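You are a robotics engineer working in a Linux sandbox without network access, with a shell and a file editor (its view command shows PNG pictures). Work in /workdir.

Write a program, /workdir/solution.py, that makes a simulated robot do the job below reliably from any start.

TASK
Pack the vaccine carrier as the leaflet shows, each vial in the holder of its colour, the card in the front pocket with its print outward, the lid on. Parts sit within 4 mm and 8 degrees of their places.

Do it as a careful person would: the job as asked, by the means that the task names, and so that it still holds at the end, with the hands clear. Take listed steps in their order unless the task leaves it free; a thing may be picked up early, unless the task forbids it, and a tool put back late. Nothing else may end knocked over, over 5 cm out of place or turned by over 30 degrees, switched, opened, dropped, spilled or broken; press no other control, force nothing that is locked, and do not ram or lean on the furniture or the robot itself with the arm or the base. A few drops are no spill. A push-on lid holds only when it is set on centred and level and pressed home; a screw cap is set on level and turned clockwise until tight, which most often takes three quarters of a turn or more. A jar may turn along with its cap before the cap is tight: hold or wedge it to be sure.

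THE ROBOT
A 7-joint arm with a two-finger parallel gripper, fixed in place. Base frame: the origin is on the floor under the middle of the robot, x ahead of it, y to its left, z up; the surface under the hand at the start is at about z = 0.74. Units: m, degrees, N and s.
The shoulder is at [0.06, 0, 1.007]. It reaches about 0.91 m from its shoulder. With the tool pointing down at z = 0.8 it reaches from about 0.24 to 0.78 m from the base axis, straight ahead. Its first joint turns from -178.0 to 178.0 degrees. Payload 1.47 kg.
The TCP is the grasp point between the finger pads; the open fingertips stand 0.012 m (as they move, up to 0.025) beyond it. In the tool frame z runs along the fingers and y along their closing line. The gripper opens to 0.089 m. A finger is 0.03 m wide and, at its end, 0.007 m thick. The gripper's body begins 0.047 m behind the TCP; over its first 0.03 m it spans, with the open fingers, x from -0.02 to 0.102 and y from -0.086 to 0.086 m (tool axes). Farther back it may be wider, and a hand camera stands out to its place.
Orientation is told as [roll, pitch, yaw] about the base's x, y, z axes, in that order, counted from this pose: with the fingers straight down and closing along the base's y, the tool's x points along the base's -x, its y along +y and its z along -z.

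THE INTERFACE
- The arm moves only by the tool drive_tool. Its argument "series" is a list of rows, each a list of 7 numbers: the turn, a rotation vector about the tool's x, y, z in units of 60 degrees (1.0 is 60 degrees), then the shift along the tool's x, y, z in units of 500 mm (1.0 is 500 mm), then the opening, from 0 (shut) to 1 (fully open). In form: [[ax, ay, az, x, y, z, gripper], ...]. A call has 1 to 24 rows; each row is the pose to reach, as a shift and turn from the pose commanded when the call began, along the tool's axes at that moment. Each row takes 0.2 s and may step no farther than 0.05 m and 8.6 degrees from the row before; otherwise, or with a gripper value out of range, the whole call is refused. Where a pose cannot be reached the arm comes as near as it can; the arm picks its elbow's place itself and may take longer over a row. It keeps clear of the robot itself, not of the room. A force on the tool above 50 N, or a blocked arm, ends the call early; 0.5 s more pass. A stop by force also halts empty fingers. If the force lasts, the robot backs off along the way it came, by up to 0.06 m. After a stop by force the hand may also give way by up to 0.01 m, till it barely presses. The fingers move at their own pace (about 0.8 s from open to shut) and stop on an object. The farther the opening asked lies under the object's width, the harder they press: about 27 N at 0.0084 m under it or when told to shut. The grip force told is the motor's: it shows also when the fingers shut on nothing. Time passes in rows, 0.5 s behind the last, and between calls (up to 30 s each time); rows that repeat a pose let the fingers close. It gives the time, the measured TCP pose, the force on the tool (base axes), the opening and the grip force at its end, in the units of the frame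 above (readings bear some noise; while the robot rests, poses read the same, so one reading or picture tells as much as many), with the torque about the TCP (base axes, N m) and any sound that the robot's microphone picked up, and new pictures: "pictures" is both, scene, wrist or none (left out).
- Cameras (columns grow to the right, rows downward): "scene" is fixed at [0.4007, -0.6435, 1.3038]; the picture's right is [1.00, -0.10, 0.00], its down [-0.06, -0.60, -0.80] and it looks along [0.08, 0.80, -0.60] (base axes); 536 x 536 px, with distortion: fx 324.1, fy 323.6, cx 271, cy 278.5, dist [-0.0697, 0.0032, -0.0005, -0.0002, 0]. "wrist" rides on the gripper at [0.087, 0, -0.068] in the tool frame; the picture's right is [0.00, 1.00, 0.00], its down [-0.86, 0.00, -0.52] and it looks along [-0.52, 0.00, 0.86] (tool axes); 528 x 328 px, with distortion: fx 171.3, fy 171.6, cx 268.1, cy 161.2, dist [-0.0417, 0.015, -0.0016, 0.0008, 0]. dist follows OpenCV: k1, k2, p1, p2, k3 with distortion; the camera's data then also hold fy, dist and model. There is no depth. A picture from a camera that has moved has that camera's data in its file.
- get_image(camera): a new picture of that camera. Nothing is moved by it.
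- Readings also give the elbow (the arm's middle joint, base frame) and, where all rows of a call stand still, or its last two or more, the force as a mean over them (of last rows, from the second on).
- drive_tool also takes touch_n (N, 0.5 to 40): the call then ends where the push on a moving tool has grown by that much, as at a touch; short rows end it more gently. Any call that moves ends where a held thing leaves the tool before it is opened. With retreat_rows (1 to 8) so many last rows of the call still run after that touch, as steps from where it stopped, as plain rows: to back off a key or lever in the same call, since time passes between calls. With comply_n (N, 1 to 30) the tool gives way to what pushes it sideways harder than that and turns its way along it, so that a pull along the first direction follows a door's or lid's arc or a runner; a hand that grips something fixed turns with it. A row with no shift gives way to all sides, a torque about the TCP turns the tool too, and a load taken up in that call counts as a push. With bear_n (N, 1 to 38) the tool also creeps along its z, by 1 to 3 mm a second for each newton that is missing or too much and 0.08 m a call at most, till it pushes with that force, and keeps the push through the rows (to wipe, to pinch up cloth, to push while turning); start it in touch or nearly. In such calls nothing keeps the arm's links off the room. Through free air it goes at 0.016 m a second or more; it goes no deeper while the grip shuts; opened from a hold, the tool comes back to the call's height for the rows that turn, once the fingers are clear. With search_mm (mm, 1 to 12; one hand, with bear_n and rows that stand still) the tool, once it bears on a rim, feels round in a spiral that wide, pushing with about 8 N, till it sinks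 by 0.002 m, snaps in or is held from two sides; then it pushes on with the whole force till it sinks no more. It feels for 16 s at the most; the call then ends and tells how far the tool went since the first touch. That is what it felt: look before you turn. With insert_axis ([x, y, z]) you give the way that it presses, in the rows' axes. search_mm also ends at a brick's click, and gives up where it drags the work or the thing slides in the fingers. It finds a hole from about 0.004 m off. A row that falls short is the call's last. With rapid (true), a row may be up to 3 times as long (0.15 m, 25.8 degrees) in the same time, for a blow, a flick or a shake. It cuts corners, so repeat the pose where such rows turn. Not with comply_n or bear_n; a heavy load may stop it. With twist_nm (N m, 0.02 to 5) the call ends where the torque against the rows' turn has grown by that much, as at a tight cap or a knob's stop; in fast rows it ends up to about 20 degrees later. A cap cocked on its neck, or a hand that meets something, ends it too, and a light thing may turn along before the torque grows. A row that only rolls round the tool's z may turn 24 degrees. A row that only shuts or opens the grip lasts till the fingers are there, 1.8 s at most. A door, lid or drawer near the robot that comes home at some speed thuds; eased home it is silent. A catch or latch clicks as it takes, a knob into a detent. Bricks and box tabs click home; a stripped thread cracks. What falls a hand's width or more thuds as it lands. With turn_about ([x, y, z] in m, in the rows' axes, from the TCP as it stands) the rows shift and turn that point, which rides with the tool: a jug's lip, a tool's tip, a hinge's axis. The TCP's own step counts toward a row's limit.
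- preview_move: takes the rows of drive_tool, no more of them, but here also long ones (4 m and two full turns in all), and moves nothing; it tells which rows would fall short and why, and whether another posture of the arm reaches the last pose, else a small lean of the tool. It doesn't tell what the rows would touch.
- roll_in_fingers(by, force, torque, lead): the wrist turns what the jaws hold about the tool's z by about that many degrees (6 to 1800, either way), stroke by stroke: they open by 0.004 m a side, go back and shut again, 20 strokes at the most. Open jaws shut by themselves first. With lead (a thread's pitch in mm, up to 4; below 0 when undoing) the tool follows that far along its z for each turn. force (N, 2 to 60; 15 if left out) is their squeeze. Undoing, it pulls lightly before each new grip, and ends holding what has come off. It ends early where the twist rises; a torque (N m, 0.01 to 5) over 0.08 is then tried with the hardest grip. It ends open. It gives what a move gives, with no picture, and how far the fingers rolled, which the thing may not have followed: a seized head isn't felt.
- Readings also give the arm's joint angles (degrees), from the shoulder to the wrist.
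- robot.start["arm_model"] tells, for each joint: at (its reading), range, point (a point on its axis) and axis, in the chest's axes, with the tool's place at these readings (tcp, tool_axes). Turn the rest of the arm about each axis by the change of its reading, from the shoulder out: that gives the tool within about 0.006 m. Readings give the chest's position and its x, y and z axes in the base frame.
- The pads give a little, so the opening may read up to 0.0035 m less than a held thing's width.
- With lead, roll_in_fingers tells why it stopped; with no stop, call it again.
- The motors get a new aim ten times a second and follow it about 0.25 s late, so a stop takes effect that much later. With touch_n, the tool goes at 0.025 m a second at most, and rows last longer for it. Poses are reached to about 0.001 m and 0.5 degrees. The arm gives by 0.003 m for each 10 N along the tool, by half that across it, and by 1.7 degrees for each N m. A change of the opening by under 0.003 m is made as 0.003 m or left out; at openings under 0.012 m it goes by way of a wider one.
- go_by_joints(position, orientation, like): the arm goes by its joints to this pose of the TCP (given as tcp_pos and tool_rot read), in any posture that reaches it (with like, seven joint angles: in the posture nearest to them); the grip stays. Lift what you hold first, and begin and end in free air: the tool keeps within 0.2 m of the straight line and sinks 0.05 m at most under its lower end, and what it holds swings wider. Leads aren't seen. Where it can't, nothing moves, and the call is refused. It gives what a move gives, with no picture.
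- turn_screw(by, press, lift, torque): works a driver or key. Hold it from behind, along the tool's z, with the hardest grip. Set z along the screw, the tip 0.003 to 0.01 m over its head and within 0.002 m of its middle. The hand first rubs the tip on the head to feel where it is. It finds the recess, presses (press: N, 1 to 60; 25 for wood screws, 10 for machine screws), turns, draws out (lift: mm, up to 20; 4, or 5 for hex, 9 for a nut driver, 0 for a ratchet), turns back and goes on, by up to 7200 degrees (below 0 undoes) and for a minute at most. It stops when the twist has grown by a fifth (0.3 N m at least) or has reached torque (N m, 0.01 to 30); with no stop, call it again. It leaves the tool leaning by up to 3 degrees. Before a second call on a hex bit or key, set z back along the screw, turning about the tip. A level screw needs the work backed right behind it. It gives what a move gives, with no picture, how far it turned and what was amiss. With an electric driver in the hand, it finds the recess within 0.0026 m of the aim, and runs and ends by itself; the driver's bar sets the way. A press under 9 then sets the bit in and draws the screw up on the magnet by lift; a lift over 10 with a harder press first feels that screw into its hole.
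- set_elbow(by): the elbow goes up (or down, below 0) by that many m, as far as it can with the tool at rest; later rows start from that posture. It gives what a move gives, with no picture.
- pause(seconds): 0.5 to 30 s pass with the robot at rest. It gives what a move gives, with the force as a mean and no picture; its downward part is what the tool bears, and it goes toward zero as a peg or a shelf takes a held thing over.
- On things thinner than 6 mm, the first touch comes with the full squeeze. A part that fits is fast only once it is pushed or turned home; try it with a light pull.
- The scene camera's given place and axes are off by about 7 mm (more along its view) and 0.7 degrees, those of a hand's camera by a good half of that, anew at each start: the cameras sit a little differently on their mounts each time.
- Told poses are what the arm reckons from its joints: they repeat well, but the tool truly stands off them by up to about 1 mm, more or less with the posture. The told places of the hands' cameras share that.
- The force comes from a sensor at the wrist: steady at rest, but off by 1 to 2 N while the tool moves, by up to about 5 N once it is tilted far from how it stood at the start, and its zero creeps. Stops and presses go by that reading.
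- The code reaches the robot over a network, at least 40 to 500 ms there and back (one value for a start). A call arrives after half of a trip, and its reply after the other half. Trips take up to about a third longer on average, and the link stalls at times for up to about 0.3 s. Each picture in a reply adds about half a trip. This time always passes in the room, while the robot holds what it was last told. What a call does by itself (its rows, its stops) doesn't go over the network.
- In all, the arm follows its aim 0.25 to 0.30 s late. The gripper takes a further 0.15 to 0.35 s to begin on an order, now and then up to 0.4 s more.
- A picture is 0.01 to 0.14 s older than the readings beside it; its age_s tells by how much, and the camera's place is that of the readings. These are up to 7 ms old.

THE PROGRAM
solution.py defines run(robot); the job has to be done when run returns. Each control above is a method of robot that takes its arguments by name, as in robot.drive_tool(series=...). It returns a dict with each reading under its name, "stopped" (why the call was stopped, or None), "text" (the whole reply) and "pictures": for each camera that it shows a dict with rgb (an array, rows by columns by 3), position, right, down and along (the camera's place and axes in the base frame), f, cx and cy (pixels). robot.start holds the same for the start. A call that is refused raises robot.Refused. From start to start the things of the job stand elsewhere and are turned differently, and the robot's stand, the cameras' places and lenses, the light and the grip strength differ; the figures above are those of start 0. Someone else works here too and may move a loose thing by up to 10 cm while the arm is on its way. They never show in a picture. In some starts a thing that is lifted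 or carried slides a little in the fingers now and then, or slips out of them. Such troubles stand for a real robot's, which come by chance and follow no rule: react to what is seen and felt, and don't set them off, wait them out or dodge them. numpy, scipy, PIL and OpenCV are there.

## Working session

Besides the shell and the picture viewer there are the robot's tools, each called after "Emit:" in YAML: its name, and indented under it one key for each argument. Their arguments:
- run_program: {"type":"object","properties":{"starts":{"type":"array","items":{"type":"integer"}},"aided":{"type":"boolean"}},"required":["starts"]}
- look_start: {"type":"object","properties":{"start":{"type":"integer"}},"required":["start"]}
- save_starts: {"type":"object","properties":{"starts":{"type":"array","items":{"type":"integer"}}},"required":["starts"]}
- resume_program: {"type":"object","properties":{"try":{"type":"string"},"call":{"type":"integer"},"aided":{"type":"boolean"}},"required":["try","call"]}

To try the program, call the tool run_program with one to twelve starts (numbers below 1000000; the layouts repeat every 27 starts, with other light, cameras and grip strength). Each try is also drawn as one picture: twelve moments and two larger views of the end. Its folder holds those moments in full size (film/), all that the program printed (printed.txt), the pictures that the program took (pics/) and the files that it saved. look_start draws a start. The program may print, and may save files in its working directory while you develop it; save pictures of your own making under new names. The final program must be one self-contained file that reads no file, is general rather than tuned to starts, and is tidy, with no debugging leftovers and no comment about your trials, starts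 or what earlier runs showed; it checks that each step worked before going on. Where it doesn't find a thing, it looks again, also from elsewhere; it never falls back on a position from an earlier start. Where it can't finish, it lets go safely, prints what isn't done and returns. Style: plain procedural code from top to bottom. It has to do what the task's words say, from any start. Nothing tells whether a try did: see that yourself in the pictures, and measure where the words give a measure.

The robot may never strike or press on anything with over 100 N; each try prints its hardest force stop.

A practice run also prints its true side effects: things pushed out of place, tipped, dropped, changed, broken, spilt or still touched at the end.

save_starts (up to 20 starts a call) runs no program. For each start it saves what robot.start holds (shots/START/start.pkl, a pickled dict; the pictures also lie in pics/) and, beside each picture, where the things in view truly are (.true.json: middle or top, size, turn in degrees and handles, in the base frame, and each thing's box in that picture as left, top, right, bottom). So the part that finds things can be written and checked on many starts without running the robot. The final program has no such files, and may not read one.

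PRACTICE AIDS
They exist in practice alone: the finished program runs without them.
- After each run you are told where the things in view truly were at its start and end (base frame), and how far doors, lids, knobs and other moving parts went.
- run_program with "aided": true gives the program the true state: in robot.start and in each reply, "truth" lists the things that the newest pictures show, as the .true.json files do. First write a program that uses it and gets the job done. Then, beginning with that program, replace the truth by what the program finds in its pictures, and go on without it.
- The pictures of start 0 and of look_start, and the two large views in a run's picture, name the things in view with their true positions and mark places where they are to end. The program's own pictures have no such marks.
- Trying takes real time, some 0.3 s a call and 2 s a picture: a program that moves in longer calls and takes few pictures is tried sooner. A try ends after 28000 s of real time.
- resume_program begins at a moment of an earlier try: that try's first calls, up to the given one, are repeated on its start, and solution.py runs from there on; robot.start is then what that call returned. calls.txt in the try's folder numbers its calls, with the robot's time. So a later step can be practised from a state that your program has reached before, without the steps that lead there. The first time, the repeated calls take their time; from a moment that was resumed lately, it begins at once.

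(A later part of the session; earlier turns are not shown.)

```bash
cd /workdir; cat src/a_models.py src/c_motion.py
```

```text
"""Packs the vaccine carrier in the order of its leaflet.

Every thing has a small model: boxes for clearance and hiding, edges and colour
spots for finding it in the wrist camera's pictures. Lengths are in m and angles in
degrees. A thing's frame lies in the middle of its underside, y along its length.
"""
import cv2
import numpy as np
from numpy.linalg import inv, norm
from scipy.spatial.transform import Rotation

STATE = {}


# ---------------------------------------------------------------- frames and boxes

DOWN = np.diag([-1.0, 1.0, -1.0, 1.0])


def frame(x=0.0, y=0.0, z=0.0, yaw=0.0, pitch=0.0, roll=0.0):
    pose = np.eye(4)
    pose[:3, :3] = Rotation.from_euler('xyz', [roll, pitch, yaw], degrees=True).as_matrix()
    pose[:3, 3] = x, y, z
    return pose


def nudge(step):
    """The frame of a shift and a rotation vector (radians)."""
    pose = frame(*step[:3])
    pose[:3, :3] = Rotation.from_rotvec(step[3:6]).as_matrix()
    return pose


def apply(pose, points):
    return np.asarray(points) @ pose[:3, :3].T + pose[:3, 3]


def yaw_of(pose):
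    return np.degrees(np.arctan2(pose[1, 0], pose[0, 0]))


def tilt_of(pose):
    return np.degrees(np.arccos(min(1.0, pose[2, 2])))


def wrap(angle, period=360):
    return (angle + period / 2) % period - period / 2


def unit(vectors):
    return vectors / np.maximum(norm(vectors, axis=-1, keepdims=True), 1e-12)


def box(x0, x1, y0, y1, z0, z1):
    """One box as five rows: middle, half sizes and three axes."""
    low, high = np.array([x0, y0, z0]), np.array([x1, y1, z1])
    return np.array([[(low + high) / 2, abs(high - low) / 2, *np.eye(3)]])


def block(half_x, half_y, z0, z1):
    return box(-half_x, half_x, -half_y, half_y, z0, z1)


def moved(boxes, pose):
    result = boxes.copy()
    result[:, 0] = apply(pose, boxes[:, 0])
    result[:, 2:] = boxes[:, 2:] @ pose[:3, :3].T
    return result


def around(boxes, times):
    return np.concatenate([moved(boxes, frame(yaw=360 * k / times)) for k in range(times)])


def lowest(boxes):
    return (boxes[:, 0, 2] - (abs(boxes[:, 2:, 2]) * boxes[:, 1]).sum(1)).min()


def gap(first, second):
    """The least clearance between two sets of boxes, below zero where they overlap."""
    apart = first[:, None, 0] - second[None, :, 0]
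    spans = norm(first[:, 1], axis=1)[:, None] + norm(second[:, 1], axis=1)
    i, j = np.nonzero(norm(apart, axis=2) < spans + 0.02)
    a, b = first[i], second[j]
    crossed = np.cross(a[:, 2:, None], b[:, None, 2:]).reshape(-1, 9, 3)
    axes = unit(np.concatenate([a[:, 2:], b[:, 2:], crossed], axis=1))
    room = abs(np.einsum('nki,ni->nk', axes, apart[i, j]))
    for boxes in a, b:
        room -= np.einsum('nkj,nj->nk', abs(axes @ boxes[:, 2:].transpose(0, 2, 1)), boxes[:, 1])
    return np.where(room == 0, -1, room).max(1).min(initial=0.02)


def hidden(eye, points, boxes, grow, own=False):
    """Which points the boxes hide from the eye; a thing's own box never hides what lies on it."""
    start = np.einsum('mij,mj->mi', boxes[:, 2:], eye - boxes[:, 0])
    ray = np.einsum('mij,nj->nmi', boxes[:, 2:], points - eye) + 1e-12
    near = (-np.sign(ray) * (boxes[:, 1] + grow) - start) / ray
    far = (np.sign(ray) * (boxes[:, 1] + grow) - start) / ray
    enter, leave = near.max(2), far.min(2)
    hit = (enter < leave) & (enter > 0) & (enter < 1)
    return (hit & (leave < 1) if own else hit).any(1)


# ---------------------------------------------------------------- the hand

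def tip_length(width):
    """How far the fingertips stand beyond the TCP at this opening."""
    return np.sqrt(0.055 ** 2 - (width / 2 - 0.0088) ** 2) - 0.030


def hand_boxes(width):
    pad, tip = width / 2, tip_length(width)
    finger = np.concatenate([
        box(-0.0155, 0.0155, pad, pad + 0.007, tip - 0.012, tip),
        box(-0.0155, 0.0155, pad, pad + 0.014, tip - 0.036, tip - 0.012),
        box(-0.012, 0.012, pad, pad + 0.024, tip - 0.050, tip - 0.036),
        box(-0.012, 0.012, pad - 0.002, pad + 0.034, tip - 0.068, tip - 0.050),
        box(-0.008, 0.008, pad - 0.01, 0.052 + 0.41 * width, -0.075, tip - 0.064)])
    return np.concatenate([
        around(finger, 2), block(0.027, 0.054, -0.10, -0.047), block(0.045, 0.054, -0.26, -0.10),
        box(0.075, 0.114, -0.016, 0.016, -0.097, -0.059), box(-0.06, -0.03, -0.02, 0.02, -0.12, -0.075)])


# ---------------------------------------------------------------- models of the things

LIGHT, RED, GREEN, BLUE = np.array([[0.3, 0.59, 0.11], [1, 0, 0], [0, 1, 0], [0, 0, 1]])
TINT = {'green': GREEN - RED, 'orange': RED - BLUE, 'blue': BLUE - RED, 'red': RED - GREEN,
        'yellow': (RED + GREEN) / 2 - BLUE}
HUES = {'green': (135, 32, 0.22), 'orange': (25, 15, 0.45), 'yellow': (51, 12, 0.3),
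        'blue': (220, 20, 0.45), 'red': (0, 20, 0.28)}
ALWAYS, FAR, NEAR = 0, 1, -1
POINT, ALONG, INWARD, FACING, CHANNEL = (slice(k, k + 3) for k in range(0, 15, 3))
CONTRAST, EITHER, GROUP = 15, 16, 17


def edge(points, along, inward, channel, contrast, facing=(0, 0, 0), either=False):
    """Edge samples: brighter in the channel on the inward side (or on either side), and
    only to be used from where `facing` points."""
    rows = np.zeros((len(points), 18))
    rows[:, POINT], rows[:, ALONG], rows[:, INWARD] = points, along, inward
    rows[:, FACING], rows[:, CHANNEL] = facing, channel
    rows[:, CONTRAST], rows[:, EITHER] = contrast, either
    return rows


def line(start, end, count, inward, channel, contrast, facing=(0, 0, 0), either=False):
    points = np.linspace(start, end, 2 * count + 1)[1::2]
    return edge(points, unit(np.subtract(end, start)), inward, channel, contrast, facing, either)


def outline(half_x, half_y, z, counts, channel, contrast, side=ALWAYS, either=False, at=(0, 0)):
    """A level rectangle; side tells whether only its far or its near edges count."""
    rows, middle = [], np.array([*at, z])
    for out, count in zip(np.array([[0, 1, 0], [1, 0, 0], [0, -1, 0], [-1, 0, 0]]), counts * 2):
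        centre = middle + out * [half_x, half_y, 0]
        span = 0.85 * out[[1, 0, 2]] * [half_x, half_y, 0]
        rows.append(line(centre - span, centre + span, count, -out, channel, contrast, -side * out, either))
    return np.vstack(rows)


def ring(radius, z, channel, contrast, side, rise=0.0, either=False):
    """A level circle; rise (1 or -1) tells that its colour lies above or below it."""
    angles = np.arange(20) * np.pi / 10
    out = np.stack([np.cos(angles), np.sin(angles), 0 * angles], axis=1)
    inward = (-rise * out + [0, 0, rise]) if rise else -out
    return edge(radius * out + [0, 0, z], np.cross([0, 0, 1], out), inward, channel, contrast, -side * out, either)


def spots(colour, xs, ys, z):
    return [(x, y, z, colour) for x in xs for y in ys]


def model(boxes, edges, marks, period):
    """period is the least turn about z that leaves the thing looking the same (0: round)."""
    for group, rows in enumerate(edges):
        rows[:, GROUP] = group
    return {'boxes': np.concatenate(boxes), 'edges': np.vstack(edges), 'period': period,
            'spots': np.array([mark[:3] for mark in marks]), 'colours': [mark[3] for mark in marks]}


RIM, CORNERS, POSTS, RAILS, PLATFORM, BAR = 0.1475, 0.132, 0.100, 0.054, 0.044, 0.058
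BAYS = {'green': -0.036, 'orange': 0.036}
CELLS = (-0.0465, -0.0155, 0.0155, 0.0465)


def carrier_model(empty):
    """The carrier with the labels on its floor, or by its rim alone."""
    sides = [box(0.1025, 0.125, -0.125, 0.125, 0, RIM), box(0.0685, 0.1025, 0.0685, 0.1025, 0, CORNERS),
             box(0.0585, 0.0685, 0.0585, 0.0685, 0, POSTS)]
    rails = [box(0.0115, 0.0175, -0.056, 0.056, 0, RAILS), box(0.0545, 0.0595, -0.056, 0.056, 0, RAILS),
             box(-0.056, 0.056, 0.065, 0.069, 0, RAILS)]
    boxes = [around(np.concatenate(sides), 4), around(np.concatenate(rails), 2),
             block(0.0685, 0.0685, 0, PLATFORM), box(-0.132, -0.125, -0.033, 0.033, 0.048, 0.110)]
    edges = [outline(0.1102, 0.1102, RIM, (18, 18), RED, 60), outline(0.1023, 0.1023, RIM, (12, 12), -LIGHT, 25)]
    marks = spots('blue', (-0.118, 0.118), (-0.09, 0, 0.09), RIM) + spots('blue', (-0.09, 0, 0.09), (-0.118, 0.118), RIM)
    if not empty:
        return model(boxes, edges, marks, 90)
    edges += [outline(0.016, 0.060, PLATFORM, (3, 8), -RED, 40, at=(BAYS['green'], 0)),
              outline(0.0157, 0.0597, PLATFORM, (3, 8), -BLUE, 40, at=(BAYS['orange'], 0))]
    for colour, x in BAYS.items():
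        marks += spots(colour, (x - 0.012, x + 0.012), (-0.055, 0.055), PLATFORM)
    return model(boxes, edges, marks, 360)


def holder_model(colour):
    lit = GREEN if colour == 'green' else RED
    cells = np.vstack([outline(0.0121, 0.0121, 0.0275, (3, 3), -lit, 25, at=(0, y)) for y in CELLS])
    edges = [cells, outline(0.0167, 0.063, 0.0277, (4, 12), TINT[colour], 35, FAR)]
    marks = spots(colour, (-0.0145, 0.0145), CELLS, 0.028) + spots(colour, (0,), (-0.031, 0, 0.031), 0.028)
    return model([block(0.017, 0.063, 0, 0.028)], edges, marks, 180)


def vial_model(colour):
    edges = [ring(0.0085, 0.047, TINT[colour], 35, FAR), ring(0.0085, 0.045, TINT[colour], 35, NEAR, 1),
             ring(0.011, 0.028, -BLUE, 14, NEAR, -1), ring(0.011, 0.0212, -BLUE, 14, NEAR, 1),
             ring(0.011, 0.003, LIGHT, 15, NEAR, 1, either=True)]
    marks = spots(colour, (-0.004, 0, 0.004), (-0.004, 0, 0.004), 0.047)
    return model([block(0.011, 0.011, 0, 0.036), block(0.0085, 0.0085, 0.036, 0.047)], edges, marks, 0)


def pack_model():
    edges = [ring(0.0106, 0.1093, TINT['blue'], 35, FAR), outline(0.014, 0.0658, 0.0848, (4, 12), LIGHT, 20),
             outline(0.0145, 0.066, 0.004, (4, 12), LIGHT, 15, NEAR, either=True)]
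    marks = spots('blue', (-0.005, 0, 0.005), (-0.005, 0, 0.005), 0.110)
    marks += spots('plain', (-0.008, 0.008), (-0.055, -0.04, 0.04, 0.055), 0.085)
    return model([block(0.015, 0.0665, 0, 0.087), block(0.011, 0.011, 0.087, 0.110)], edges, marks, 180)


def thermometer_model():
    edges = [outline(0.0058, 0.019, 0.05, (3, 8), -TINT['yellow'], 30),
             outline(0.009, 0.025, 0.049, (4, 10), TINT['yellow'], 35, FAR),
             outline(0.008, 0.024, 0.001, (4, 10), TINT['yellow'], 25, NEAR)]
    marks = spots('yellow', (-0.005, 0, 0.005), (-0.022, 0.022), 0.05) + spots('plain', (0,), (-0.012, 0, 0.012), 0.05)
    return model([block(0.009, 0.025, 0, 0.05)], edges, marks, 180)


def cover_model():
    edges = [outline(0.0663, 0.0663, 0.0125, (12, 12), LIGHT, 12, either=True),
             outline(0.0086, 0.0293, 0.030, (4, 12), LIGHT, 12, either=True)]
    marks = spots('plain', (-0.05, -0.03, 0.03, 0.05), (-0.05, 0, 0.05), 0.013)
    return model([block(0.0665, 0.0665, 0, 0.013), block(0.009, 0.030, 0.013, 0.031)], edges, marks, 180)


def card_model():
    front = (-1, 0, 0)
    band = [line((-0.001, -0.025, z), (-0.001, 0.025, z), 10, (rise, 0, rise), TINT['red'], 35, front)
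            for z, rise in ((0.087, 1), (0.109, -1))]
    sides = [line((x, y, 0.032), (x, y, 0.108), 12, (0, -y, 0), LIGHT, 20, (x, 0, 0), either=True)
             for x in (-0.001, 0.001) for y in (-0.0275, 0.0275)]
    top = line((0, -0.025, 0.110), (0, 0.025, 0.110), 10, (1, 0, -1), LIGHT, 20, (1, 0, 0), either=True)
    marks = [mark for z in (0.091, 0.106) for mark in spots('red', (-0.001,), (-0.022, -0.008, 0.008, 0.022), z)]
    marks += spots('plain', (-0.001,), (-0.02, 0, 0.02), 0.07)
    return model([block(0.001, 0.0275, 0, 0.110)], [np.vstack(band), np.vstack(sides), top], marks, 360)


def lid_model():
    edges = [outline(0.1247, 0.1247, 0.028, (14, 14), LIGHT, 25), outline(0.0085, 0.054, 0.063, (3, 14), TINT['blue'], 35, FAR),
             outline(0.0073, 0.040, 0.052, (0, 12), TINT['blue'], 25, NEAR)]
    marks = spots('blue', (0,), np.linspace(-0.045, 0.045, 7), 0.065)
    marks += spots('plain', (-0.1, -0.05, 0.05, 0.1), (-0.1, 0.1), 0.030)
    return model([block(0.125, 0.125, 0.009, 0.030), block(0.101, 0.101, 0, 0.009), block(0.0085, 0.055, 0.030, 0.065)],
                 edges, marks, 180)


MODELS = {'empty carrier': carrier_model(True), 'carrier': carrier_model(False), 'lid': lid_model(), 'pack': pack_model(),
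          'green holder': holder_model('green'), 'orange holder': holder_model('orange'),
          'green vial': vial_model('green'), 'orange vial': vial_model('orange'),
          'thermometer': thermometer_model(), 'card': card_model(), 'cover': cover_model()}
COUNTS = {'lid': 1, 'pack': 4, 'green holder': 1, 'orange holder': 1, 'green vial': 4, 'orange vial': 4,
          'thermometer': 1, 'card': 1, 'cover': 1}


def boxes_of(things):
    return np.concatenate([np.zeros((0, 5, 3))] + [moved(MODELS[t['kind']]['boxes'], t['pose']) for t in things])


def others(thing):
    return [other for other in STATE['things'] if other is not thing]


def family(thing):
    return thing['kind'].split()[-1]


def height_of(thing):
    boxes = MODELS[thing['kind']]['boxes']
    return (boxes[:, 0, 2] + boxes[:, 1, 2]).max()


def top_of(thing):
    return apply(thing['pose'], [0, 0, height_of(thing)])


# ---------------------------------------------------------------- moving the arm

REACH, FOLDED, FULL_OPENING = 0.638, 0.22, 0.0897
HOME, PLAIN_POSTURE = (0.42, 0.08, 1.08, -168), [12, -15, 0, 110, 0, 80, 0]


def note(reply):
    STATE['reply'] = reply
    STATE['tool'] = frame(*reply['tcp_pos'], *reply['tool_rot'][::-1]) @ DOWN
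    if STATE['held']:
        STATE['held']['pose'] = STATE['tool'] @ STATE['held']['hold']
    return reply


def stretch(tool):
    """How far this tool pose stretches the arm, from the shoulder to the wrist."""
    wrist = tool[:3, 3] - 0.247 * tool[:3, 2] - STATE['shoulder']
    along = wrist @ tool[:3, 2]
    return np.hypot(along, norm(wrist - along * tool[:3, 2]) - 0.076)


def within_reach(tool):
    while stretch(tool) > REACH + 0.002 and tool[0, 3] > 0.2:
        tool = frame(x=-0.001) @ tool
    return tool


def outward(point):
    """The heading over this point that leaves the last joint in the middle of its range."""
    return 180 + np.degrees(np.arctan2(point[1], point[0] - STATE['shoulder'][0]))


def coordinates(tool, last_joint=0.0):
    """Place, heading, pitch and roll; the heading is counted the way the last joint can turn."""
    roll, pitch, heading = Rotation.from_matrix((tool @ DOWN)[:3, :3]).as_euler('xyz', degrees=True)
    middle = outward(tool[:3, 3]) - last_joint
    return np.array([*tool[:3, 3], middle + wrap(heading - middle), pitch, roll])


def slipped(thing):
    """Tells whether the thing has left the fingers. Foam gives way to them and shows by a faint force, and by eye."""
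    if thing['kind'] == 'cover':
        return (STATE['reply']['gripper_force'] < 0.55 and note(STATE['robot'].pause(seconds=0.5))['gripper_force'] < 0.55
                and merit(fit_held(thing, look())) < 0.65)
    return STATE['reply']['width'] < STATE['opening'] + 0.4 * (thing['grip']['width'] - STATE['opening'])


def drive(poses, **options):
    """Runs the poses as rows. Tells whether a touch ended them; a slip or any other stop is raised."""
    rows = []
    for pose in poses:
        step = inv(STATE['tool']) @ pose
        turn = Rotation.from_matrix(step[:3, :3]).as_rotvec(degrees=True)
        rows.append([float(value) for value in (*turn / 60, *step[:3, 3] / 0.5, STATE['opening'] / FULL_OPENING)])
    reply = note(STATE['robot'].drive_tool(series=rows, **options))
    stop, held = reply['stopped'] or '', STATE['held']
    if held and slipped(held):
        STATE['held'] = None
        forget(held)
        raise RuntimeError(f"the {held['kind']} slipped out of the fingers")
    if stop and 'as was asked' not in stop and 'left the tool' not in stop:
        STATE['headroom'] = min(STATE['headroom'] + 0.02, 0.065)
        raise RuntimeError('the arm was stopped on its way')
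    return 'as was asked' in stop


def glide(goal, pace=0.04, **options):
    """Moves along a straight line, pace m a row at the most. Tells whether a touch ended the move."""
    for _ in range(12):
        start = coordinates(STATE['tool'], STATE['reply']['joint angles'][6])
        change = coordinates(goal) - start
        count = max(norm(change[:3]) / pace, (abs(change[3]) + norm(change[4:])) / 7.5, 1)
        shares = np.linspace(0, 1, int(np.ceil(count)) + 1)[1:]
        if pace > 0.01 and count > 1:
            shares = np.cumsum(np.hstack([0.3, 0.7, np.ones(len(shares) - 1), 0.7, 0.3]))
            shares /= shares[-1]
        poses = [within_reach(frame(*(start + share * change)) @ DOWN) for share in shares[:22]]
        if drive(poses + poses[-1:] * 2, **options):
            return True
        if STATE['reply']['stopped']:
            continue
        if norm(STATE['tool'][:3, 3] - poses[-1][:3, 3]) > 0.008:
            break
        if len(shares) <= 22:
            return False
    STATE['awkward'] = True
    raise RuntimeError('the arm fell short of its goal')


def set_opening(width):
    STATE['opening'] = float(np.clip(width, 0, FULL_OPENING))
    for _ in range(3):
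        drive([STATE['tool']] * 3)
        if not STATE['reply']['stopped']:
            break
    return STATE['reply']['width']


def raised(tool, height):
    return frame(z=height) @ tool


def backed(tool, distance):
    """The tool pose, drawn back upward in the plane of its pads."""
    closing = tool[:3, 1]
    return frame(*(distance * unit([0, 0, 1] - closing[2] * closing))) @ tool


def overhead(tool):
    """The tool pose, raised till the hand and its load pass over everything on the table."""
    boxes = hand_boxes(STATE['opening'])
    held, headroom = STATE['held'], STATE['headroom']
    if held:
        boxes = np.concatenate([boxes, moved(MODELS[held['kind']]['boxes'], held['hold'])])
        headroom += 0.002 * abs(held['grip']['roll'])
    top = max([STATE['table'] + RIM] + [-lowest(moved(boxes_of([thing]), DOWN)) for thing in others(held)])
    return raised(tool, max(0.0, top + headroom - lowest(moved(boxes, tool))))


def rise(pace=0.04):
    above = overhead(STATE['tool'])
    if above[2, 3] > STATE['tool'][2, 3] + 0.002:
        glide(above, pace)


def travel(goal):
    """Goes up, across and down to a pose."""
    rise()
    glide(overhead(goal))
    if overhead(goal)[2, 3] > goal[2, 3] + 0.001:
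        glide(goal)


def unwind():
    """Brings an arm that has worked itself into an awkward posture back to its plain one, high above the table."""
    if STATE['awkward'] or abs(STATE['reply']['joint angles'][2]) > 80:
        rise()
        lift = np.clip(HOME[2] - STATE['tool'][2, 3], 0, 0.08)
        drive([raised(STATE['tool'], lift * row / 4) for row in range(1, 5)])
        STATE['awkward'] = False
        note(STATE['robot'].go_by_joints(position=list(HOME[:3]), orientation=[0, 0, HOME[3]], like=PLAIN_POSTURE))


def look():
    picture = STATE['robot'].get_image(camera='wrist')['pictures']['wrist']
    return make_view(picture, STATE['tool'], STATE['reply']['width'])


def watch(point, distance, heading, pitch, roll=0.0):
    """Takes a picture with the point in the clear part of the wrist camera's view."""
    if not STATE['held']:
        unwind()
    back = frame(*(np.array([0.26, 0, -0.966]) * distance - STATE['camera']))
    while pitch > 0 and stretch(frame(*point, heading, pitch, roll) @ DOWN @ back) < FOLDED:
        pitch -= 3
    travel(frame(*point, heading, pitch, roll) @ DOWN @ back)
    return look()
```

```bash
cd /workdir; cat src/d_find.py src/e_plan.py src/z_run.py; cat build.sh tail.py
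```

```text
# ---------------------------------------------------------------- finding the things

TRAY = 0.004
CALIBRATION_VIEWS = ((-115, 5, 0.27), (-65, 28, 0.20), (15, 0, 0.23), (65, 28, 0.20), (115, 8, 0.26))
# Viewpoints as shifts along x and y, a turn from the outward heading, and a pitch.
AROUND = ((0, 0, 0, 20), (-0.12, 0, -70, 10), (0, 0, 80, 10))
STATIONS = (((-0.29, -0.36, -50, 10), (-0.02, -0.30, 0, 20), (-0.15, 0.38, 0, 20), (0.02, 0.28, 0, 25)),
            ((0.05, -0.42, 0, 35), (-0.33, -0.46, -40, 5), (-0.20, -0.12, 80, 10), (-0.20, 0.18, 60, 10), (-0.10, 0.52, 0, 25)))


def standing(kind, shift=0.008, height=0.004):
    """The freedom of a thing that stands upright."""
    return shift, shift, height, 0, 0, 600 * shift if MODELS[kind]['period'] else 0


def measure(thing, views, shift=0.004, height=0.002):
    """Fits a known, standing thing to the pictures anew."""
    return fit(thing['kind'], thing['pose'], views, boxes_of(others(thing)), standing(thing['kind'], shift, height))


def search(kind, views, middle, radius, known, count=1):
    """The best fits of a kind near a place that do not stand in a known thing or in each other."""
    rest, results, chosen = boxes_of(known), [], []
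    floor = STATE['table'] + (0 if 'carrier' in kind or kind == 'lid' else TRAY)
    for view in views:
        for pose in guesses(kind, view, middle, radius, floor, count + 1 + COUNTS.get(kind, 1)):
            if gap(moved(MODELS[kind]['boxes'], pose), rest) > -0.008:
                results.append(fit(kind, pose, views, rest, standing(kind), spans=(4, 2.5, 1.5)))
        chosen = []
        for result in sorted(results, key=merit, reverse=True):
            boxes = moved(MODELS[kind]['boxes'], result['pose'])
            sound = (merit(result) > 0.45 and result['colour'] > 0.2 and abs(result['pose'][2, 3] - floor) < 0.01
                     and result['seen'] > 0.3 * len(MODELS[kind]['edges']))
            if sound and len(chosen) < count and gap(boxes, boxes_of(chosen)) > -0.004:
                chosen.append(dict(result, kind=kind, packed=False))
        if len(chosen) == count and merit(chosen[-1]) > 0.8:
            break
    return chosen


def spot_carrier(kind, places):
    """Looks at one place after the other till the carrier is seen; gives its pose and the picture."""
    for x, y in places:
        point = np.array([x, y, STATE['table']])
        view = watch(point, 0.45, outward(point), 22)
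        for result in search(kind, [view], point, 0.25, [STATE['held']] if STATE['held'] else []):
            return result['pose'], view
    raise RuntimeError('the carrier is not to be seen')


def find_carrier():
    """Finds the carrier and, on it, the table's height and how the wrist camera sits on its mount."""
    pose, view = spot_carrier('empty carrier', ((0.60, 0.12), (0.55, -0.15), (0.50, 0.38)))
    point = apply(pose, [0, 0, RIM])
    views = [view] + [watch(point, distance, outward(point) + turn, pitch) for turn, pitch, distance in CALIBRATION_VIEWS]
    for spans in (6, 4, 3), (2, 1.5):
        result = fit('empty carrier', pose, views, boxes_of([]), standing('carrier'), spans=spans, calibrate=True)
        pose = result['pose']
    if merit(result) < 0.7:
        STATE['mount'] = np.eye(4)
        raise RuntimeError('the pictures of the carrier do not agree')
    STATE['table'] = pose[2, 3]
    STATE['carrier'] = {'kind': 'carrier', 'pose': pose, 'packed': True}
    STATE['things'] = [STATE['carrier']]


def shift_carrier(pose):
    """Notes that the carrier, with all that is in it, stands at this pose."""
    turn = yaw_of(pose) - yaw_of(STATE['carrier']['pose'])
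    change = pose @ frame(yaw=wrap(turn, 90) - turn) @ inv(STATE['carrier']['pose'])
    for thing in STATE['things']:
        if thing['packed']:
            thing['pose'] = change @ thing['pose']


def track_carrier(view):
    """Updates the carrier's pose from a picture, and looks for it anew if the picture shows that it is gone.

    Tells whether it stood where it was thought to."""
    carrier = STATE['carrier']
    result = measure(carrier, [view], 0.002, 0.0001)
    if result['seen'] < 20:
        return True
    if merit(result) > 0.6:
        shift = norm((result['pose'] - carrier['pose'])[:2, 3])
        shift_carrier(result['pose'])
        return shift < 0.002
    x, y = carrier['pose'][:2, 3]
    pose, view = spot_carrier('carrier', ((x, y), (x - 0.05, y - 0.15), (x - 0.05, y + 0.15)))
    point = apply(pose, [0, 0, RIM])
    views = [view] + [watch(point, 0.26, outward(point) + turn, 15) for turn in (-70, 70)]
    load = boxes_of([STATE['held']] if STATE['held'] else [])
    shift_carrier(fit('carrier', pose, views, load, standing('carrier'))['pose'])
    return False


def missing(kind):
    return COUNTS[kind] - sum(thing['kind'] == kind for thing in STATE['things'])


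def forget(thing):
    """Strikes a thing from the known ones and notes where it was last thought to be."""
    STATE['things'] = others(thing)
    STATE['last places'].append(thing['pose'][:3, 3])


def review(view, point):
    """Checks the loose things near a point that the picture shows well; raises if any of them is gone."""
    gone = []
    for thing in STATE['things']:
        if not thing['packed'] and norm(thing['pose'][:2, 3] - point[:2]) < 0.2:
            result = measure(thing, [view])
            if result['seen'] > 0.3 * len(MODELS[thing['kind']]['edges']) and merit(result) < 0.25:
                gone.append(thing)
    for thing in gone:
        forget(thing)
    if gone:
        raise RuntimeError(f"the {gone[0]['kind']} is no longer where it was")


def views_from(stations, middle, distance):
    points = [np.array([middle[0] + x, middle[1] + y, STATE['table'] + 0.04]) for x, y, _, _ in stations]
    return [watch(point, distance, outward(point) + turn, pitch) for point, (_, _, turn, pitch) in zip(points, stations)]


def survey():
    """Looks for the missing parts: around where they were last seen, then over the whole table."""
    while STATE['last places']:
        point = STATE['last places'].pop()
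        views = views_from(AROUND, point, 0.26) if any(map(missing, COUNTS)) else []
        for kind in filter(missing, COUNTS):
            STATE['things'] += search(kind, views, point, 0.15, STATE['things'], missing(kind))
    middle, views = STATE['carrier']['pose'][:3, 3], []
    for stations in STATIONS:
        if any(map(missing, COUNTS)):
            views += views_from(stations, middle, 0.33)
        for side in -0.28, 0.30:
            near = sorted(views, key=lambda view: abs(view['told'][1, 3] - middle[1] - side))
            near = [view for view in near if abs(view['told'][1, 3] - middle[1] - side) < 0.36]
            for kind in filter(missing, COUNTS):
                STATE['things'] += search(kind, near, middle + [-0.05, side, 0], 0.31, STATE['things'], missing(kind))


# ---------------------------------------------------------------- choosing a grasp

IMPOSSIBLE = 100
PITCHES = (0, 5, 10, 15, 20, 25)
LEADS = {'holder': 0.060, 'vial': 0.060, 'thermometer': 0.060, 'pack': 0.120, 'cover': 0.040, 'card': 0.050, 'lid': 0.030}


def grasp(width, point, heading, pitch, roll=0, cost=0.0):
    """A way to hold a thing: the tool's pose in its frame, with the fingertips' middle at the point."""
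    tool = frame(*point, heading, 0, roll) @ frame(pitch=pitch) @ DOWN @ frame(z=-tip_length(width))
    return {'tool': tool, 'width': width, 'roll': roll, 'cost': cost + abs(pitch - 8) / 15 + abs(roll) / 3}


def grasps_for(name):
    def dip(pitch):
        return 0.0155 * np.sin(np.radians(abs(pitch)))

    if name == 'holder':
        return [grasp(0.034, (0, 0, 0.0135 + dip(p)), h, p) for h in (90, 270) for p in (*PITCHES, 30, 35)]
    if name == 'vial':
        return [grasp(0.017, (0, 0, 0.039), h, p) for h in range(30, 331, 30) for p in PITCHES]
    if name == 'thermometer':
        return [grasp(0.018 if h % 180 else 0.050, (0, 0, 0.05 - depth), h, p, cost=(0.016 - depth) * 200)
                for h in (0, 90, 180, 270) for p in (-10, *PITCHES) for depth in (0.011, 0.016)]
    if name == 'pack':
        return [grasp(0.022, apply(frame(yaw=h), (x, 0, 0.095)), h, p, cost=abs(x) * 200 + 6 * bool(h % 180))
                for h in (-15, 0, 15, 165, 180, 195) for p in (-10, -5, *PITCHES, 30) for x in np.linspace(-0.006, 0.006, 5)]
    if name == 'cover':
        return [grasp(0.018 if h % 180 else 0.060, (0, 0, 0.016 + dip(p)), h, p, cost=3 * bool(h % 180))
                for h in (0, 90, 180, 270) for p in (-10, *PITCHES)]
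    if name == 'card':
        return [grasp(0.002, (0, 0, 0.098 + dip(p)), h, p, cost=p / 8) for h in (90, 270) for p in (0, 5, 10, 15)]
    # A far lid is reached with the hand rolled about the handle's bar.
    return [grasp(0.017, apply(frame(0, 0, BAR, h, 0, r), [0, 0, abs(r) / 6000 - 0.012]), h, p, r)
            for h in (90, 270) for p in (*PITCHES, 30, 35) for r in range(-45, 46, 5)]


def approach_opening(choice):
    return max(choice['width'] + 0.014, 0.02)


def release_opening(choice):
    return max(choice['width'] + 0.006 + abs(choice['roll']) / 4000, 0.013)


def effort(tool, opening, lift, obstacles):
    """How awkward a tool pose is: tight, stretched or twisted. lift is how far it must rise straight."""
    twist = abs(coordinates(tool)[3] - outward(tool[:3, 3]))
    reach = max(stretch(tool), stretch(raised(tool, lift)))
    if twist > 140 or reach > REACH or stretch(tool) < FOLDED:
        return IMPOSSIBLE * 10
    room = gap(moved(hand_boxes(opening), tool), obstacles)
    return IMPOSSIBLE * (room < 0) + 1000 * max(0, 0.005 - room) + 100 * max(0, reach - 0.615) + (twist / 100) ** 2


def placing_effort(choice, place, seat, obstacles):
    """The way into a place runs straight down from above the rim; where that is out of reach, at a slant as far as its guides."""
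    pose = place['base']['pose'] @ seat
    tool, floor = raised(pose @ choice['tool'], place['drop']), pose[2, 3] - STATE['table']
    guides = min([height for _, height in place['detour']], default=place['entry'] + 0.014)
    return min(effort(tool, release_opening(choice), RIM + 0.012 - floor, obstacles),
               effort(tool, release_opening(choice), guides - floor, obstacles) + 8)


def choose(thing, place):
    """The grasp, and the way to sit in its place, that suit both the picking and the placing best."""
    obstacles, lead = boxes_of(others(thing)), LEADS[family(thing)]
    best, least = None, IMPOSSIBLE
    options = [(choice['cost'] + effort(thing['pose'] @ choice['tool'], approach_opening(choice), lead, obstacles), choice)
               for choice in grasps_for(family(thing))]
    for picking, choice in sorted(options, key=lambda option: option[0]):
        for seat, cost in place['seats']:
            if picking + cost < least:
                total = picking + cost + placing_effort(choice, place, seat, obstacles)
                if total < least:
                    best, least = dict(choice, seat=seat, effort=total), total
    return best


def place_in(base, x, y, z, yaws, entry, leans=(0,), drop=0.0, detour=()):
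    """A place in the frame of a thing of the base kind. entry is the height at which its guides begin, and detour lists the
    shifts along x and heights that lead there. A part may be let go leaning, or as much as drop above its seat."""
    pivot = frame(z=0.005)
    seats = [(frame(x, y, z) @ pivot @ frame(pitch=lean) @ inv(pivot) @ frame(yaw=yaw), abs(lean) * 0.4)
             for yaw in yaws for lean in leans]
    return {'base': base, 'pose': frame(x, y, z, yaws[0]), 'seats': seats, 'entry': entry, 'drop': drop, 'detour': detour}


# ---------------------------------------------------------------- the job

ATTEMPTS = 7
PACK_SLOTS = ((-0.0855, 0, 0), (0, -0.0855, 90), (0, 0.0855, 90), (0.0855, 0, 0))


def leaflet_steps():
    """What goes where, in the leaflet's order. The lid comes down a little to the back, clear of the card."""
    steps = [(colour + ' holder', place_in('carrier', BAYS[colour], 0, PLATFORM, (0, 180), RAILS, range(-6, 7)))
             for colour in ('orange', 'green')]
    steps += [(colour + ' vial', place_in(colour + ' holder', 0, y, 0.004, range(0, 360, 30), PLATFORM + 0.028))
              for colour in ('orange', 'green') for y in CELLS]
    steps += [('thermometer', place_in('carrier', 0, 0, PLATFORM, (0, 180), RAILS))]
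    steps += [('pack', place_in('carrier', x, y, 0.020, (yaw, yaw + 180), RIM, detour=((0, CORNERS + 0.004),)))
              for x, y, yaw in PACK_SLOTS]
    return steps + [
        ('cover', place_in('carrier', 0, 0, POSTS, (0, 180), CORNERS, drop=0.0005)),
        ('card', place_in('carrier', -0.1285, 0, 0.053, (0,), RIM, leans=(-1,), drop=0.002)),
        ('lid', place_in('carrier', 0, 0, RIM - 0.009, (0, 180), RIM, detour=((0.004, RIM + 0.0035), (0.0005, RIM + 0.0035))))]


def loose(kind):
    return [thing for thing in STATE['things'] if thing['kind'] == kind and not thing['packed']]


def fallen_in(kind, place):
    """The part, if it was lost right above its place and is now seen in it."""
    wanted = place['base']['pose'] @ place['pose']
    if missing(kind) and any(norm(point[:2] - wanted[:2, 3]) < 0.01 for point in STATE['last places']):
        thing = {'kind': kind, 'pose': wanted, 'packed': False}
        STATE['things'].append(thing)
        if seated(thing, place):
            return thing
    return None


def bring_nearer(thing):
    """Sets a part down nearer to the robot, where another of its sort stood, so that it can be gripped anew."""
    spots = [other['origin'] for other in others(thing) if family(other) == family(thing) and 'origin' in other]
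    for spot in spots:
        free = gap(moved(MODELS[thing['kind']]['boxes'], spot), boxes_of(others(thing))) > 0.005
        if free and norm(spot[:2, 3]) < norm(thing['pose'][:2, 3]) - 0.02:
            thing['grip'] = choose(thing, place_in({'pose': spot}, 0, 0, 0, (0, 180), height_of(thing)))
            if thing['grip']:
                pick(thing)
                thing['origin'] = spot @ thing['grip']['seat']
                return put_back(thing)


def next_part(kind, place):
    """The nearest loose part of the kind that the hand can take to the place."""
    if STATE['last places'] or not loose(kind):
        survey()
    parts = sorted(loose(kind), key=lambda thing: thing['pose'][0 if kind == 'pack' else 1, 3])
    if not parts:
        raise RuntimeError(f'no {kind} is to be seen')
    for thing in parts:
        thing['grip'] = choose(thing, place)
        if thing['grip']:
            return thing
    bring_nearer(parts[0])
    raise RuntimeError(f'no single grasp takes the {kind} from where it stood to its place')


def pack(kind, place):
    """Puts one part of the kind in its place and checks that it is there."""
    place = dict(place, base=next(thing for thing in STATE['things'] if thing['kind'] == place['base']))
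    thing = fallen_in(kind, place)
    if not thing:
        thing = next_part(kind, place)
        if kind == 'lid':  # The held lid hides the carrier.
            track_carrier(watch(top_of(place['base']), 0.2, 270, 20))
        pick(thing)
        put(thing, place)
    there = seated(thing, place)
    if there and kind == 'lid':
        press(thing)
        there = seated(thing, place)
    if not there:
        raise RuntimeError(f'the {kind} is not seen in its place')
    thing['packed'] = True


def free_hand():
    """Gets the hand empty and clear of everything."""
    if STATE['held']:
        put_back(STATE['held'])
    if STATE['reply']['width'] > STATE['opening'] + 0.001:
        set_opening(STATE['reply']['width'] + 0.008)
    rise()


def persist(step, *arguments):
    """Runs a step, starting over with a free hand after each setback. Tells whether it worked."""
    for _ in range(ATTEMPTS):
        try:
            free_hand()
            step(*arguments)
            return True
        except (RuntimeError, STATE['robot'].Refused) as setback:
            print(f'Setback: {setback}.')
    return False


def begin(robot):
    STATE.update(robot=robot, things=[], held=None, mount=np.eye(4), table=0.74, opening=FULL_OPENING, headroom=0.025,
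                 awkward=True, shoulder=np.add(robot.start['chest position'], robot.start['arm_model']['point'][1]))
    STATE['last places'] = []
    note(robot.start)
    STATE['camera'] = apply(inv(STATE['tool']), robot.start['pictures']['wrist']['position'])


def run(robot):
    begin(robot)
    steps = leaflet_steps()
    if persist(find_carrier) and persist(survey):
        while steps and persist(pack, *steps[0]):
            steps.pop(0)
    persist(travel, frame(*HOME) @ DOWN)
    print('Not done: ' + ', '.join(kind for kind, _ in steps) + '.' if steps else 'The carrier is packed.')
#!/bin/bash
# ./build.sh clean -> final; ./build.sh -> with logging; ./build.sh exp.py -> with logging and an experiment
cd /workdir
cat src/[a-z]_*.py > solution.py
if [ "$1" != clean ]; then cat tail.py $1 >> solution.py; fi
python3 -c "import ast;ast.parse(open('/workdir/solution.py').read())" && wc -l solution.py


# ======== dev logging
import pickle as _pk, time as _tm, traceback as _tb, copy as _cp, builtins as _bi
_LOG=[];_TXT=[];_N=[1];_TR=[None]
def dbg(*a): _TXT.append(' '.join(str(x) for x in a))
def print(*a): dbg('PRINT',*a);_bi.print(*a)
def ps(T): return '(%.4f %.4f %.4f y%.1f t%.1f)'%(*T[:3,3],yaw_of(T),tilt_of(T))
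def rs(r): return ps(r['pose'])+' e%.2f c%.2f n%d'%(r['edges'],r['colour'],r['seen'])
def _snapstate(): return _cp.deepcopy({k:v for k,v in STATE.items() if k not in('robot','reply')})
def _centre(h): return apply(h['pose'],[0,0,height_of(h)/2])
def _true(h):
    if not _TR[0]: return None
    word={'cover':'cover','pack':'pack','card':'card','lid':'lid','vial':'capped','holder':'holder','thermometer':'thermo','carrier':'vaccine carrier'}[family(h)]
    T=[t for t in _TR[0] if word in t['name'] or (word=='cover' and 'pad' in t['name'])]
    return min(T,key=lambda t:norm(np.array(t['centre'])-_centre(h))) if T else None
def look():
    r=STATE['robot'].get_image(camera='wrist');pic=r['pictures']['wrist']
    v=make_view(pic,STATE['tool'],STATE['reply']['width']);v['id']=len(_LOG)
    who='/'.join(f.name for f in _tb.extract_stack()[-5:-1] if f.name not in('run','_run0','<module>','w','pack','persist'))
    small=dict(pic,rgb=cv2.imencode('.jpg',np.asarray(pic['rgb'],np.uint8)[:,:,::-1],[cv2.IMWRITE_JPEG_QUALITY,96,cv2.IMWRITE_JPEG_SAMPLING_FACTOR,cv2.IMWRITE_JPEG_SAMPLING_FACTOR_444])[1])
    T=r.get('truth');_TR[0]=T['things'] if isinstance(T,dict) else T
    _LOG.append(dict(pic=small,tool=STATE['tool'],width=STATE['reply']['width'],state=_snapstate(),who=who,truth=_TR[0],call=_N[0]))
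    dbg('LOOK',v['id'],who,'call',_N[0],np.round(coordinates(STATE['tool']),3).tolist(),'q',np.round(STATE['reply']['joint angles']).astype(int).tolist())
    _N[0]+=1
    h=STATE['held'];t=h and _true(h)
    if t: dbg('  TRUTH',h['kind'],t['name'],'tool-frame diff',np.round((np.array(t['centre'])-_centre(h))@STATE['tool'][:3,:3]*1000,1).tolist(),'tilt',t['tilt'],'w',STATE['reply']['width'])
    return v
_drive0=drive
def drive(poses,**o):
    try: return _drive0(poses,**o)
    finally:
        r=STATE['reply'];_N[0]+=1;err=norm(STATE['tool'][:3,3]-poses[-1][:3,3])
        if r['stopped'] or err>.003 or o or norm(r['contact_force'])>6: dbg('  drive',_N[0]-1,o,'t',r['time_s'],'stop',(r['stopped'] or '')[:60],'err %.4f'%err,r['tcp_pos'],'F',r['contact_force'],'w',r['width'],r['joint angles'] if err>.003 and not r['stopped'] else '')
        if STATE['held'] and STATE['held']['kind']=='cover': dbg('  foam w',r['width'],'gf',r['gripper_force'])
        for k in r:
            if 'sound' in k or 'hear' in k: dbg('  SOUND',_N[0]-1,r[k])
_fit0=fit
def fit(kind,pose,views,*a,**k):
    r=_fit0(kind,pose,views,*a,**k)
    st=_tb.extract_stack();who=st[-3 if st[-2].name=='measure' else -2].name
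    if who not in('search','best_fit','<genexpr>') and (who!='review' or (merit(r)<.45 and r['seen']>.3*len(MODELS[kind]['edges']))):
        d=inv(pose)@r['pose']
        dbg('  fit',who,kind,[v.get('id') for v in views],rs(r),'d',np.round(d[:3,3]*1000,1).tolist(),np.round(Rotation.from_matrix(d[:3,:3]).as_rotvec(degrees=True),1).tolist())
    return r
_bf0=best_fit
def best_fit(kind,poses,views,*a):
    r=_bf0(kind,poses,views,*a);d=inv(poses[0])@r['pose']
    dbg('  fit',_tb.extract_stack()[-2].name,kind,[v.get('id') for v in views],rs(r),'d',np.round(d[:3,3]*1000,1).tolist(),np.round(Rotation.from_matrix(d[:3,:3]).as_rotvec(degrees=True),1).tolist())
    return r
def _wrap(name,before=None,after=None):
    f=globals()[name]
    def w(*a,**k):
        if before: before(*a,**k)
        r=f(*a,**k)
        if after: after(r,*a,**k)
        return r
    globals()[name]=w
def _count(*a): _N[0]+=1
_wrap('unwind',lambda: dbg('UNWIND') if STATE['awkward'] or abs(STATE['reply']['joint angles'][2])>80 else None)
_wrap('search',None,lambda r,kind,views,*a,**k: dbg('  search',kind,[v.get('id') for v in views],'; '.join(rs(x) for x in r)))
_wrap('choose',None,lambda c,t,p: dbg('PLAN',t['kind'],*(['effort %.1f'%c['effort'],np.round(coordinates(t['pose']@c['tool']),3).tolist(),np.round(coordinates(p['base']['pose']@c['seat']@c['tool']),3).tolist()] if c else ['NONE'])))
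_wrap('twist_of',None,lambda r,t,v: dbg('  twist',r,'true',_true(t) and round(wrap(_true(t)['yaw']-90-yaw_of(t['pose']),180),1)))
_wrap('pick',None,lambda r,t: dbg('PICKED',t['kind'],STATE['reply']['width'],STATE['reply']['gripper_force'],STATE['reply']['contact_force']))
_wrap('lower',None,lambda r,t,p,s: dbg('LOWERED',t['kind'],r,s,'depth %.1f'%(1000*(t['pose']-p['base']['pose']@t['grip']['seat'])[2,3]),STATE['reply']['contact_force'],ps(inv(p['base']['pose'])@t['pose'])))
def _seated(r,t,p):
    q=_true(t);s=''
    if q: s='true-wanted %s tilt %s'%(np.round((np.array(q['centre'])-apply(p['base']['pose']@p['pose'],[0,0,height_of(t)/2]))@STATE['carrier']['pose'][:3,:3]*1000,1).tolist(),q['tilt'])
    dbg('SEATED',t['kind'],r,s)
_wrap('seated',None,_seated)
_run0=run
def run(robot):
    t=_tm.process_time()
    try: globals().get('experiment',_run0)(robot)
    except Exception: print(_tb.format_exc())
    dbg('END cpu %.0f time'%(_tm.process_time()-t),STATE['reply']['time_s'],'calls',_N[0],'pics',len(_LOG))
    _pk.dump(dict(log=_LOG,end=_snapstate()),open('log.pkl','wb'));open('dbg.txt','w').write('\n'.join(_TXT)+'\n')
    _bi.print(_TXT[-1])
```

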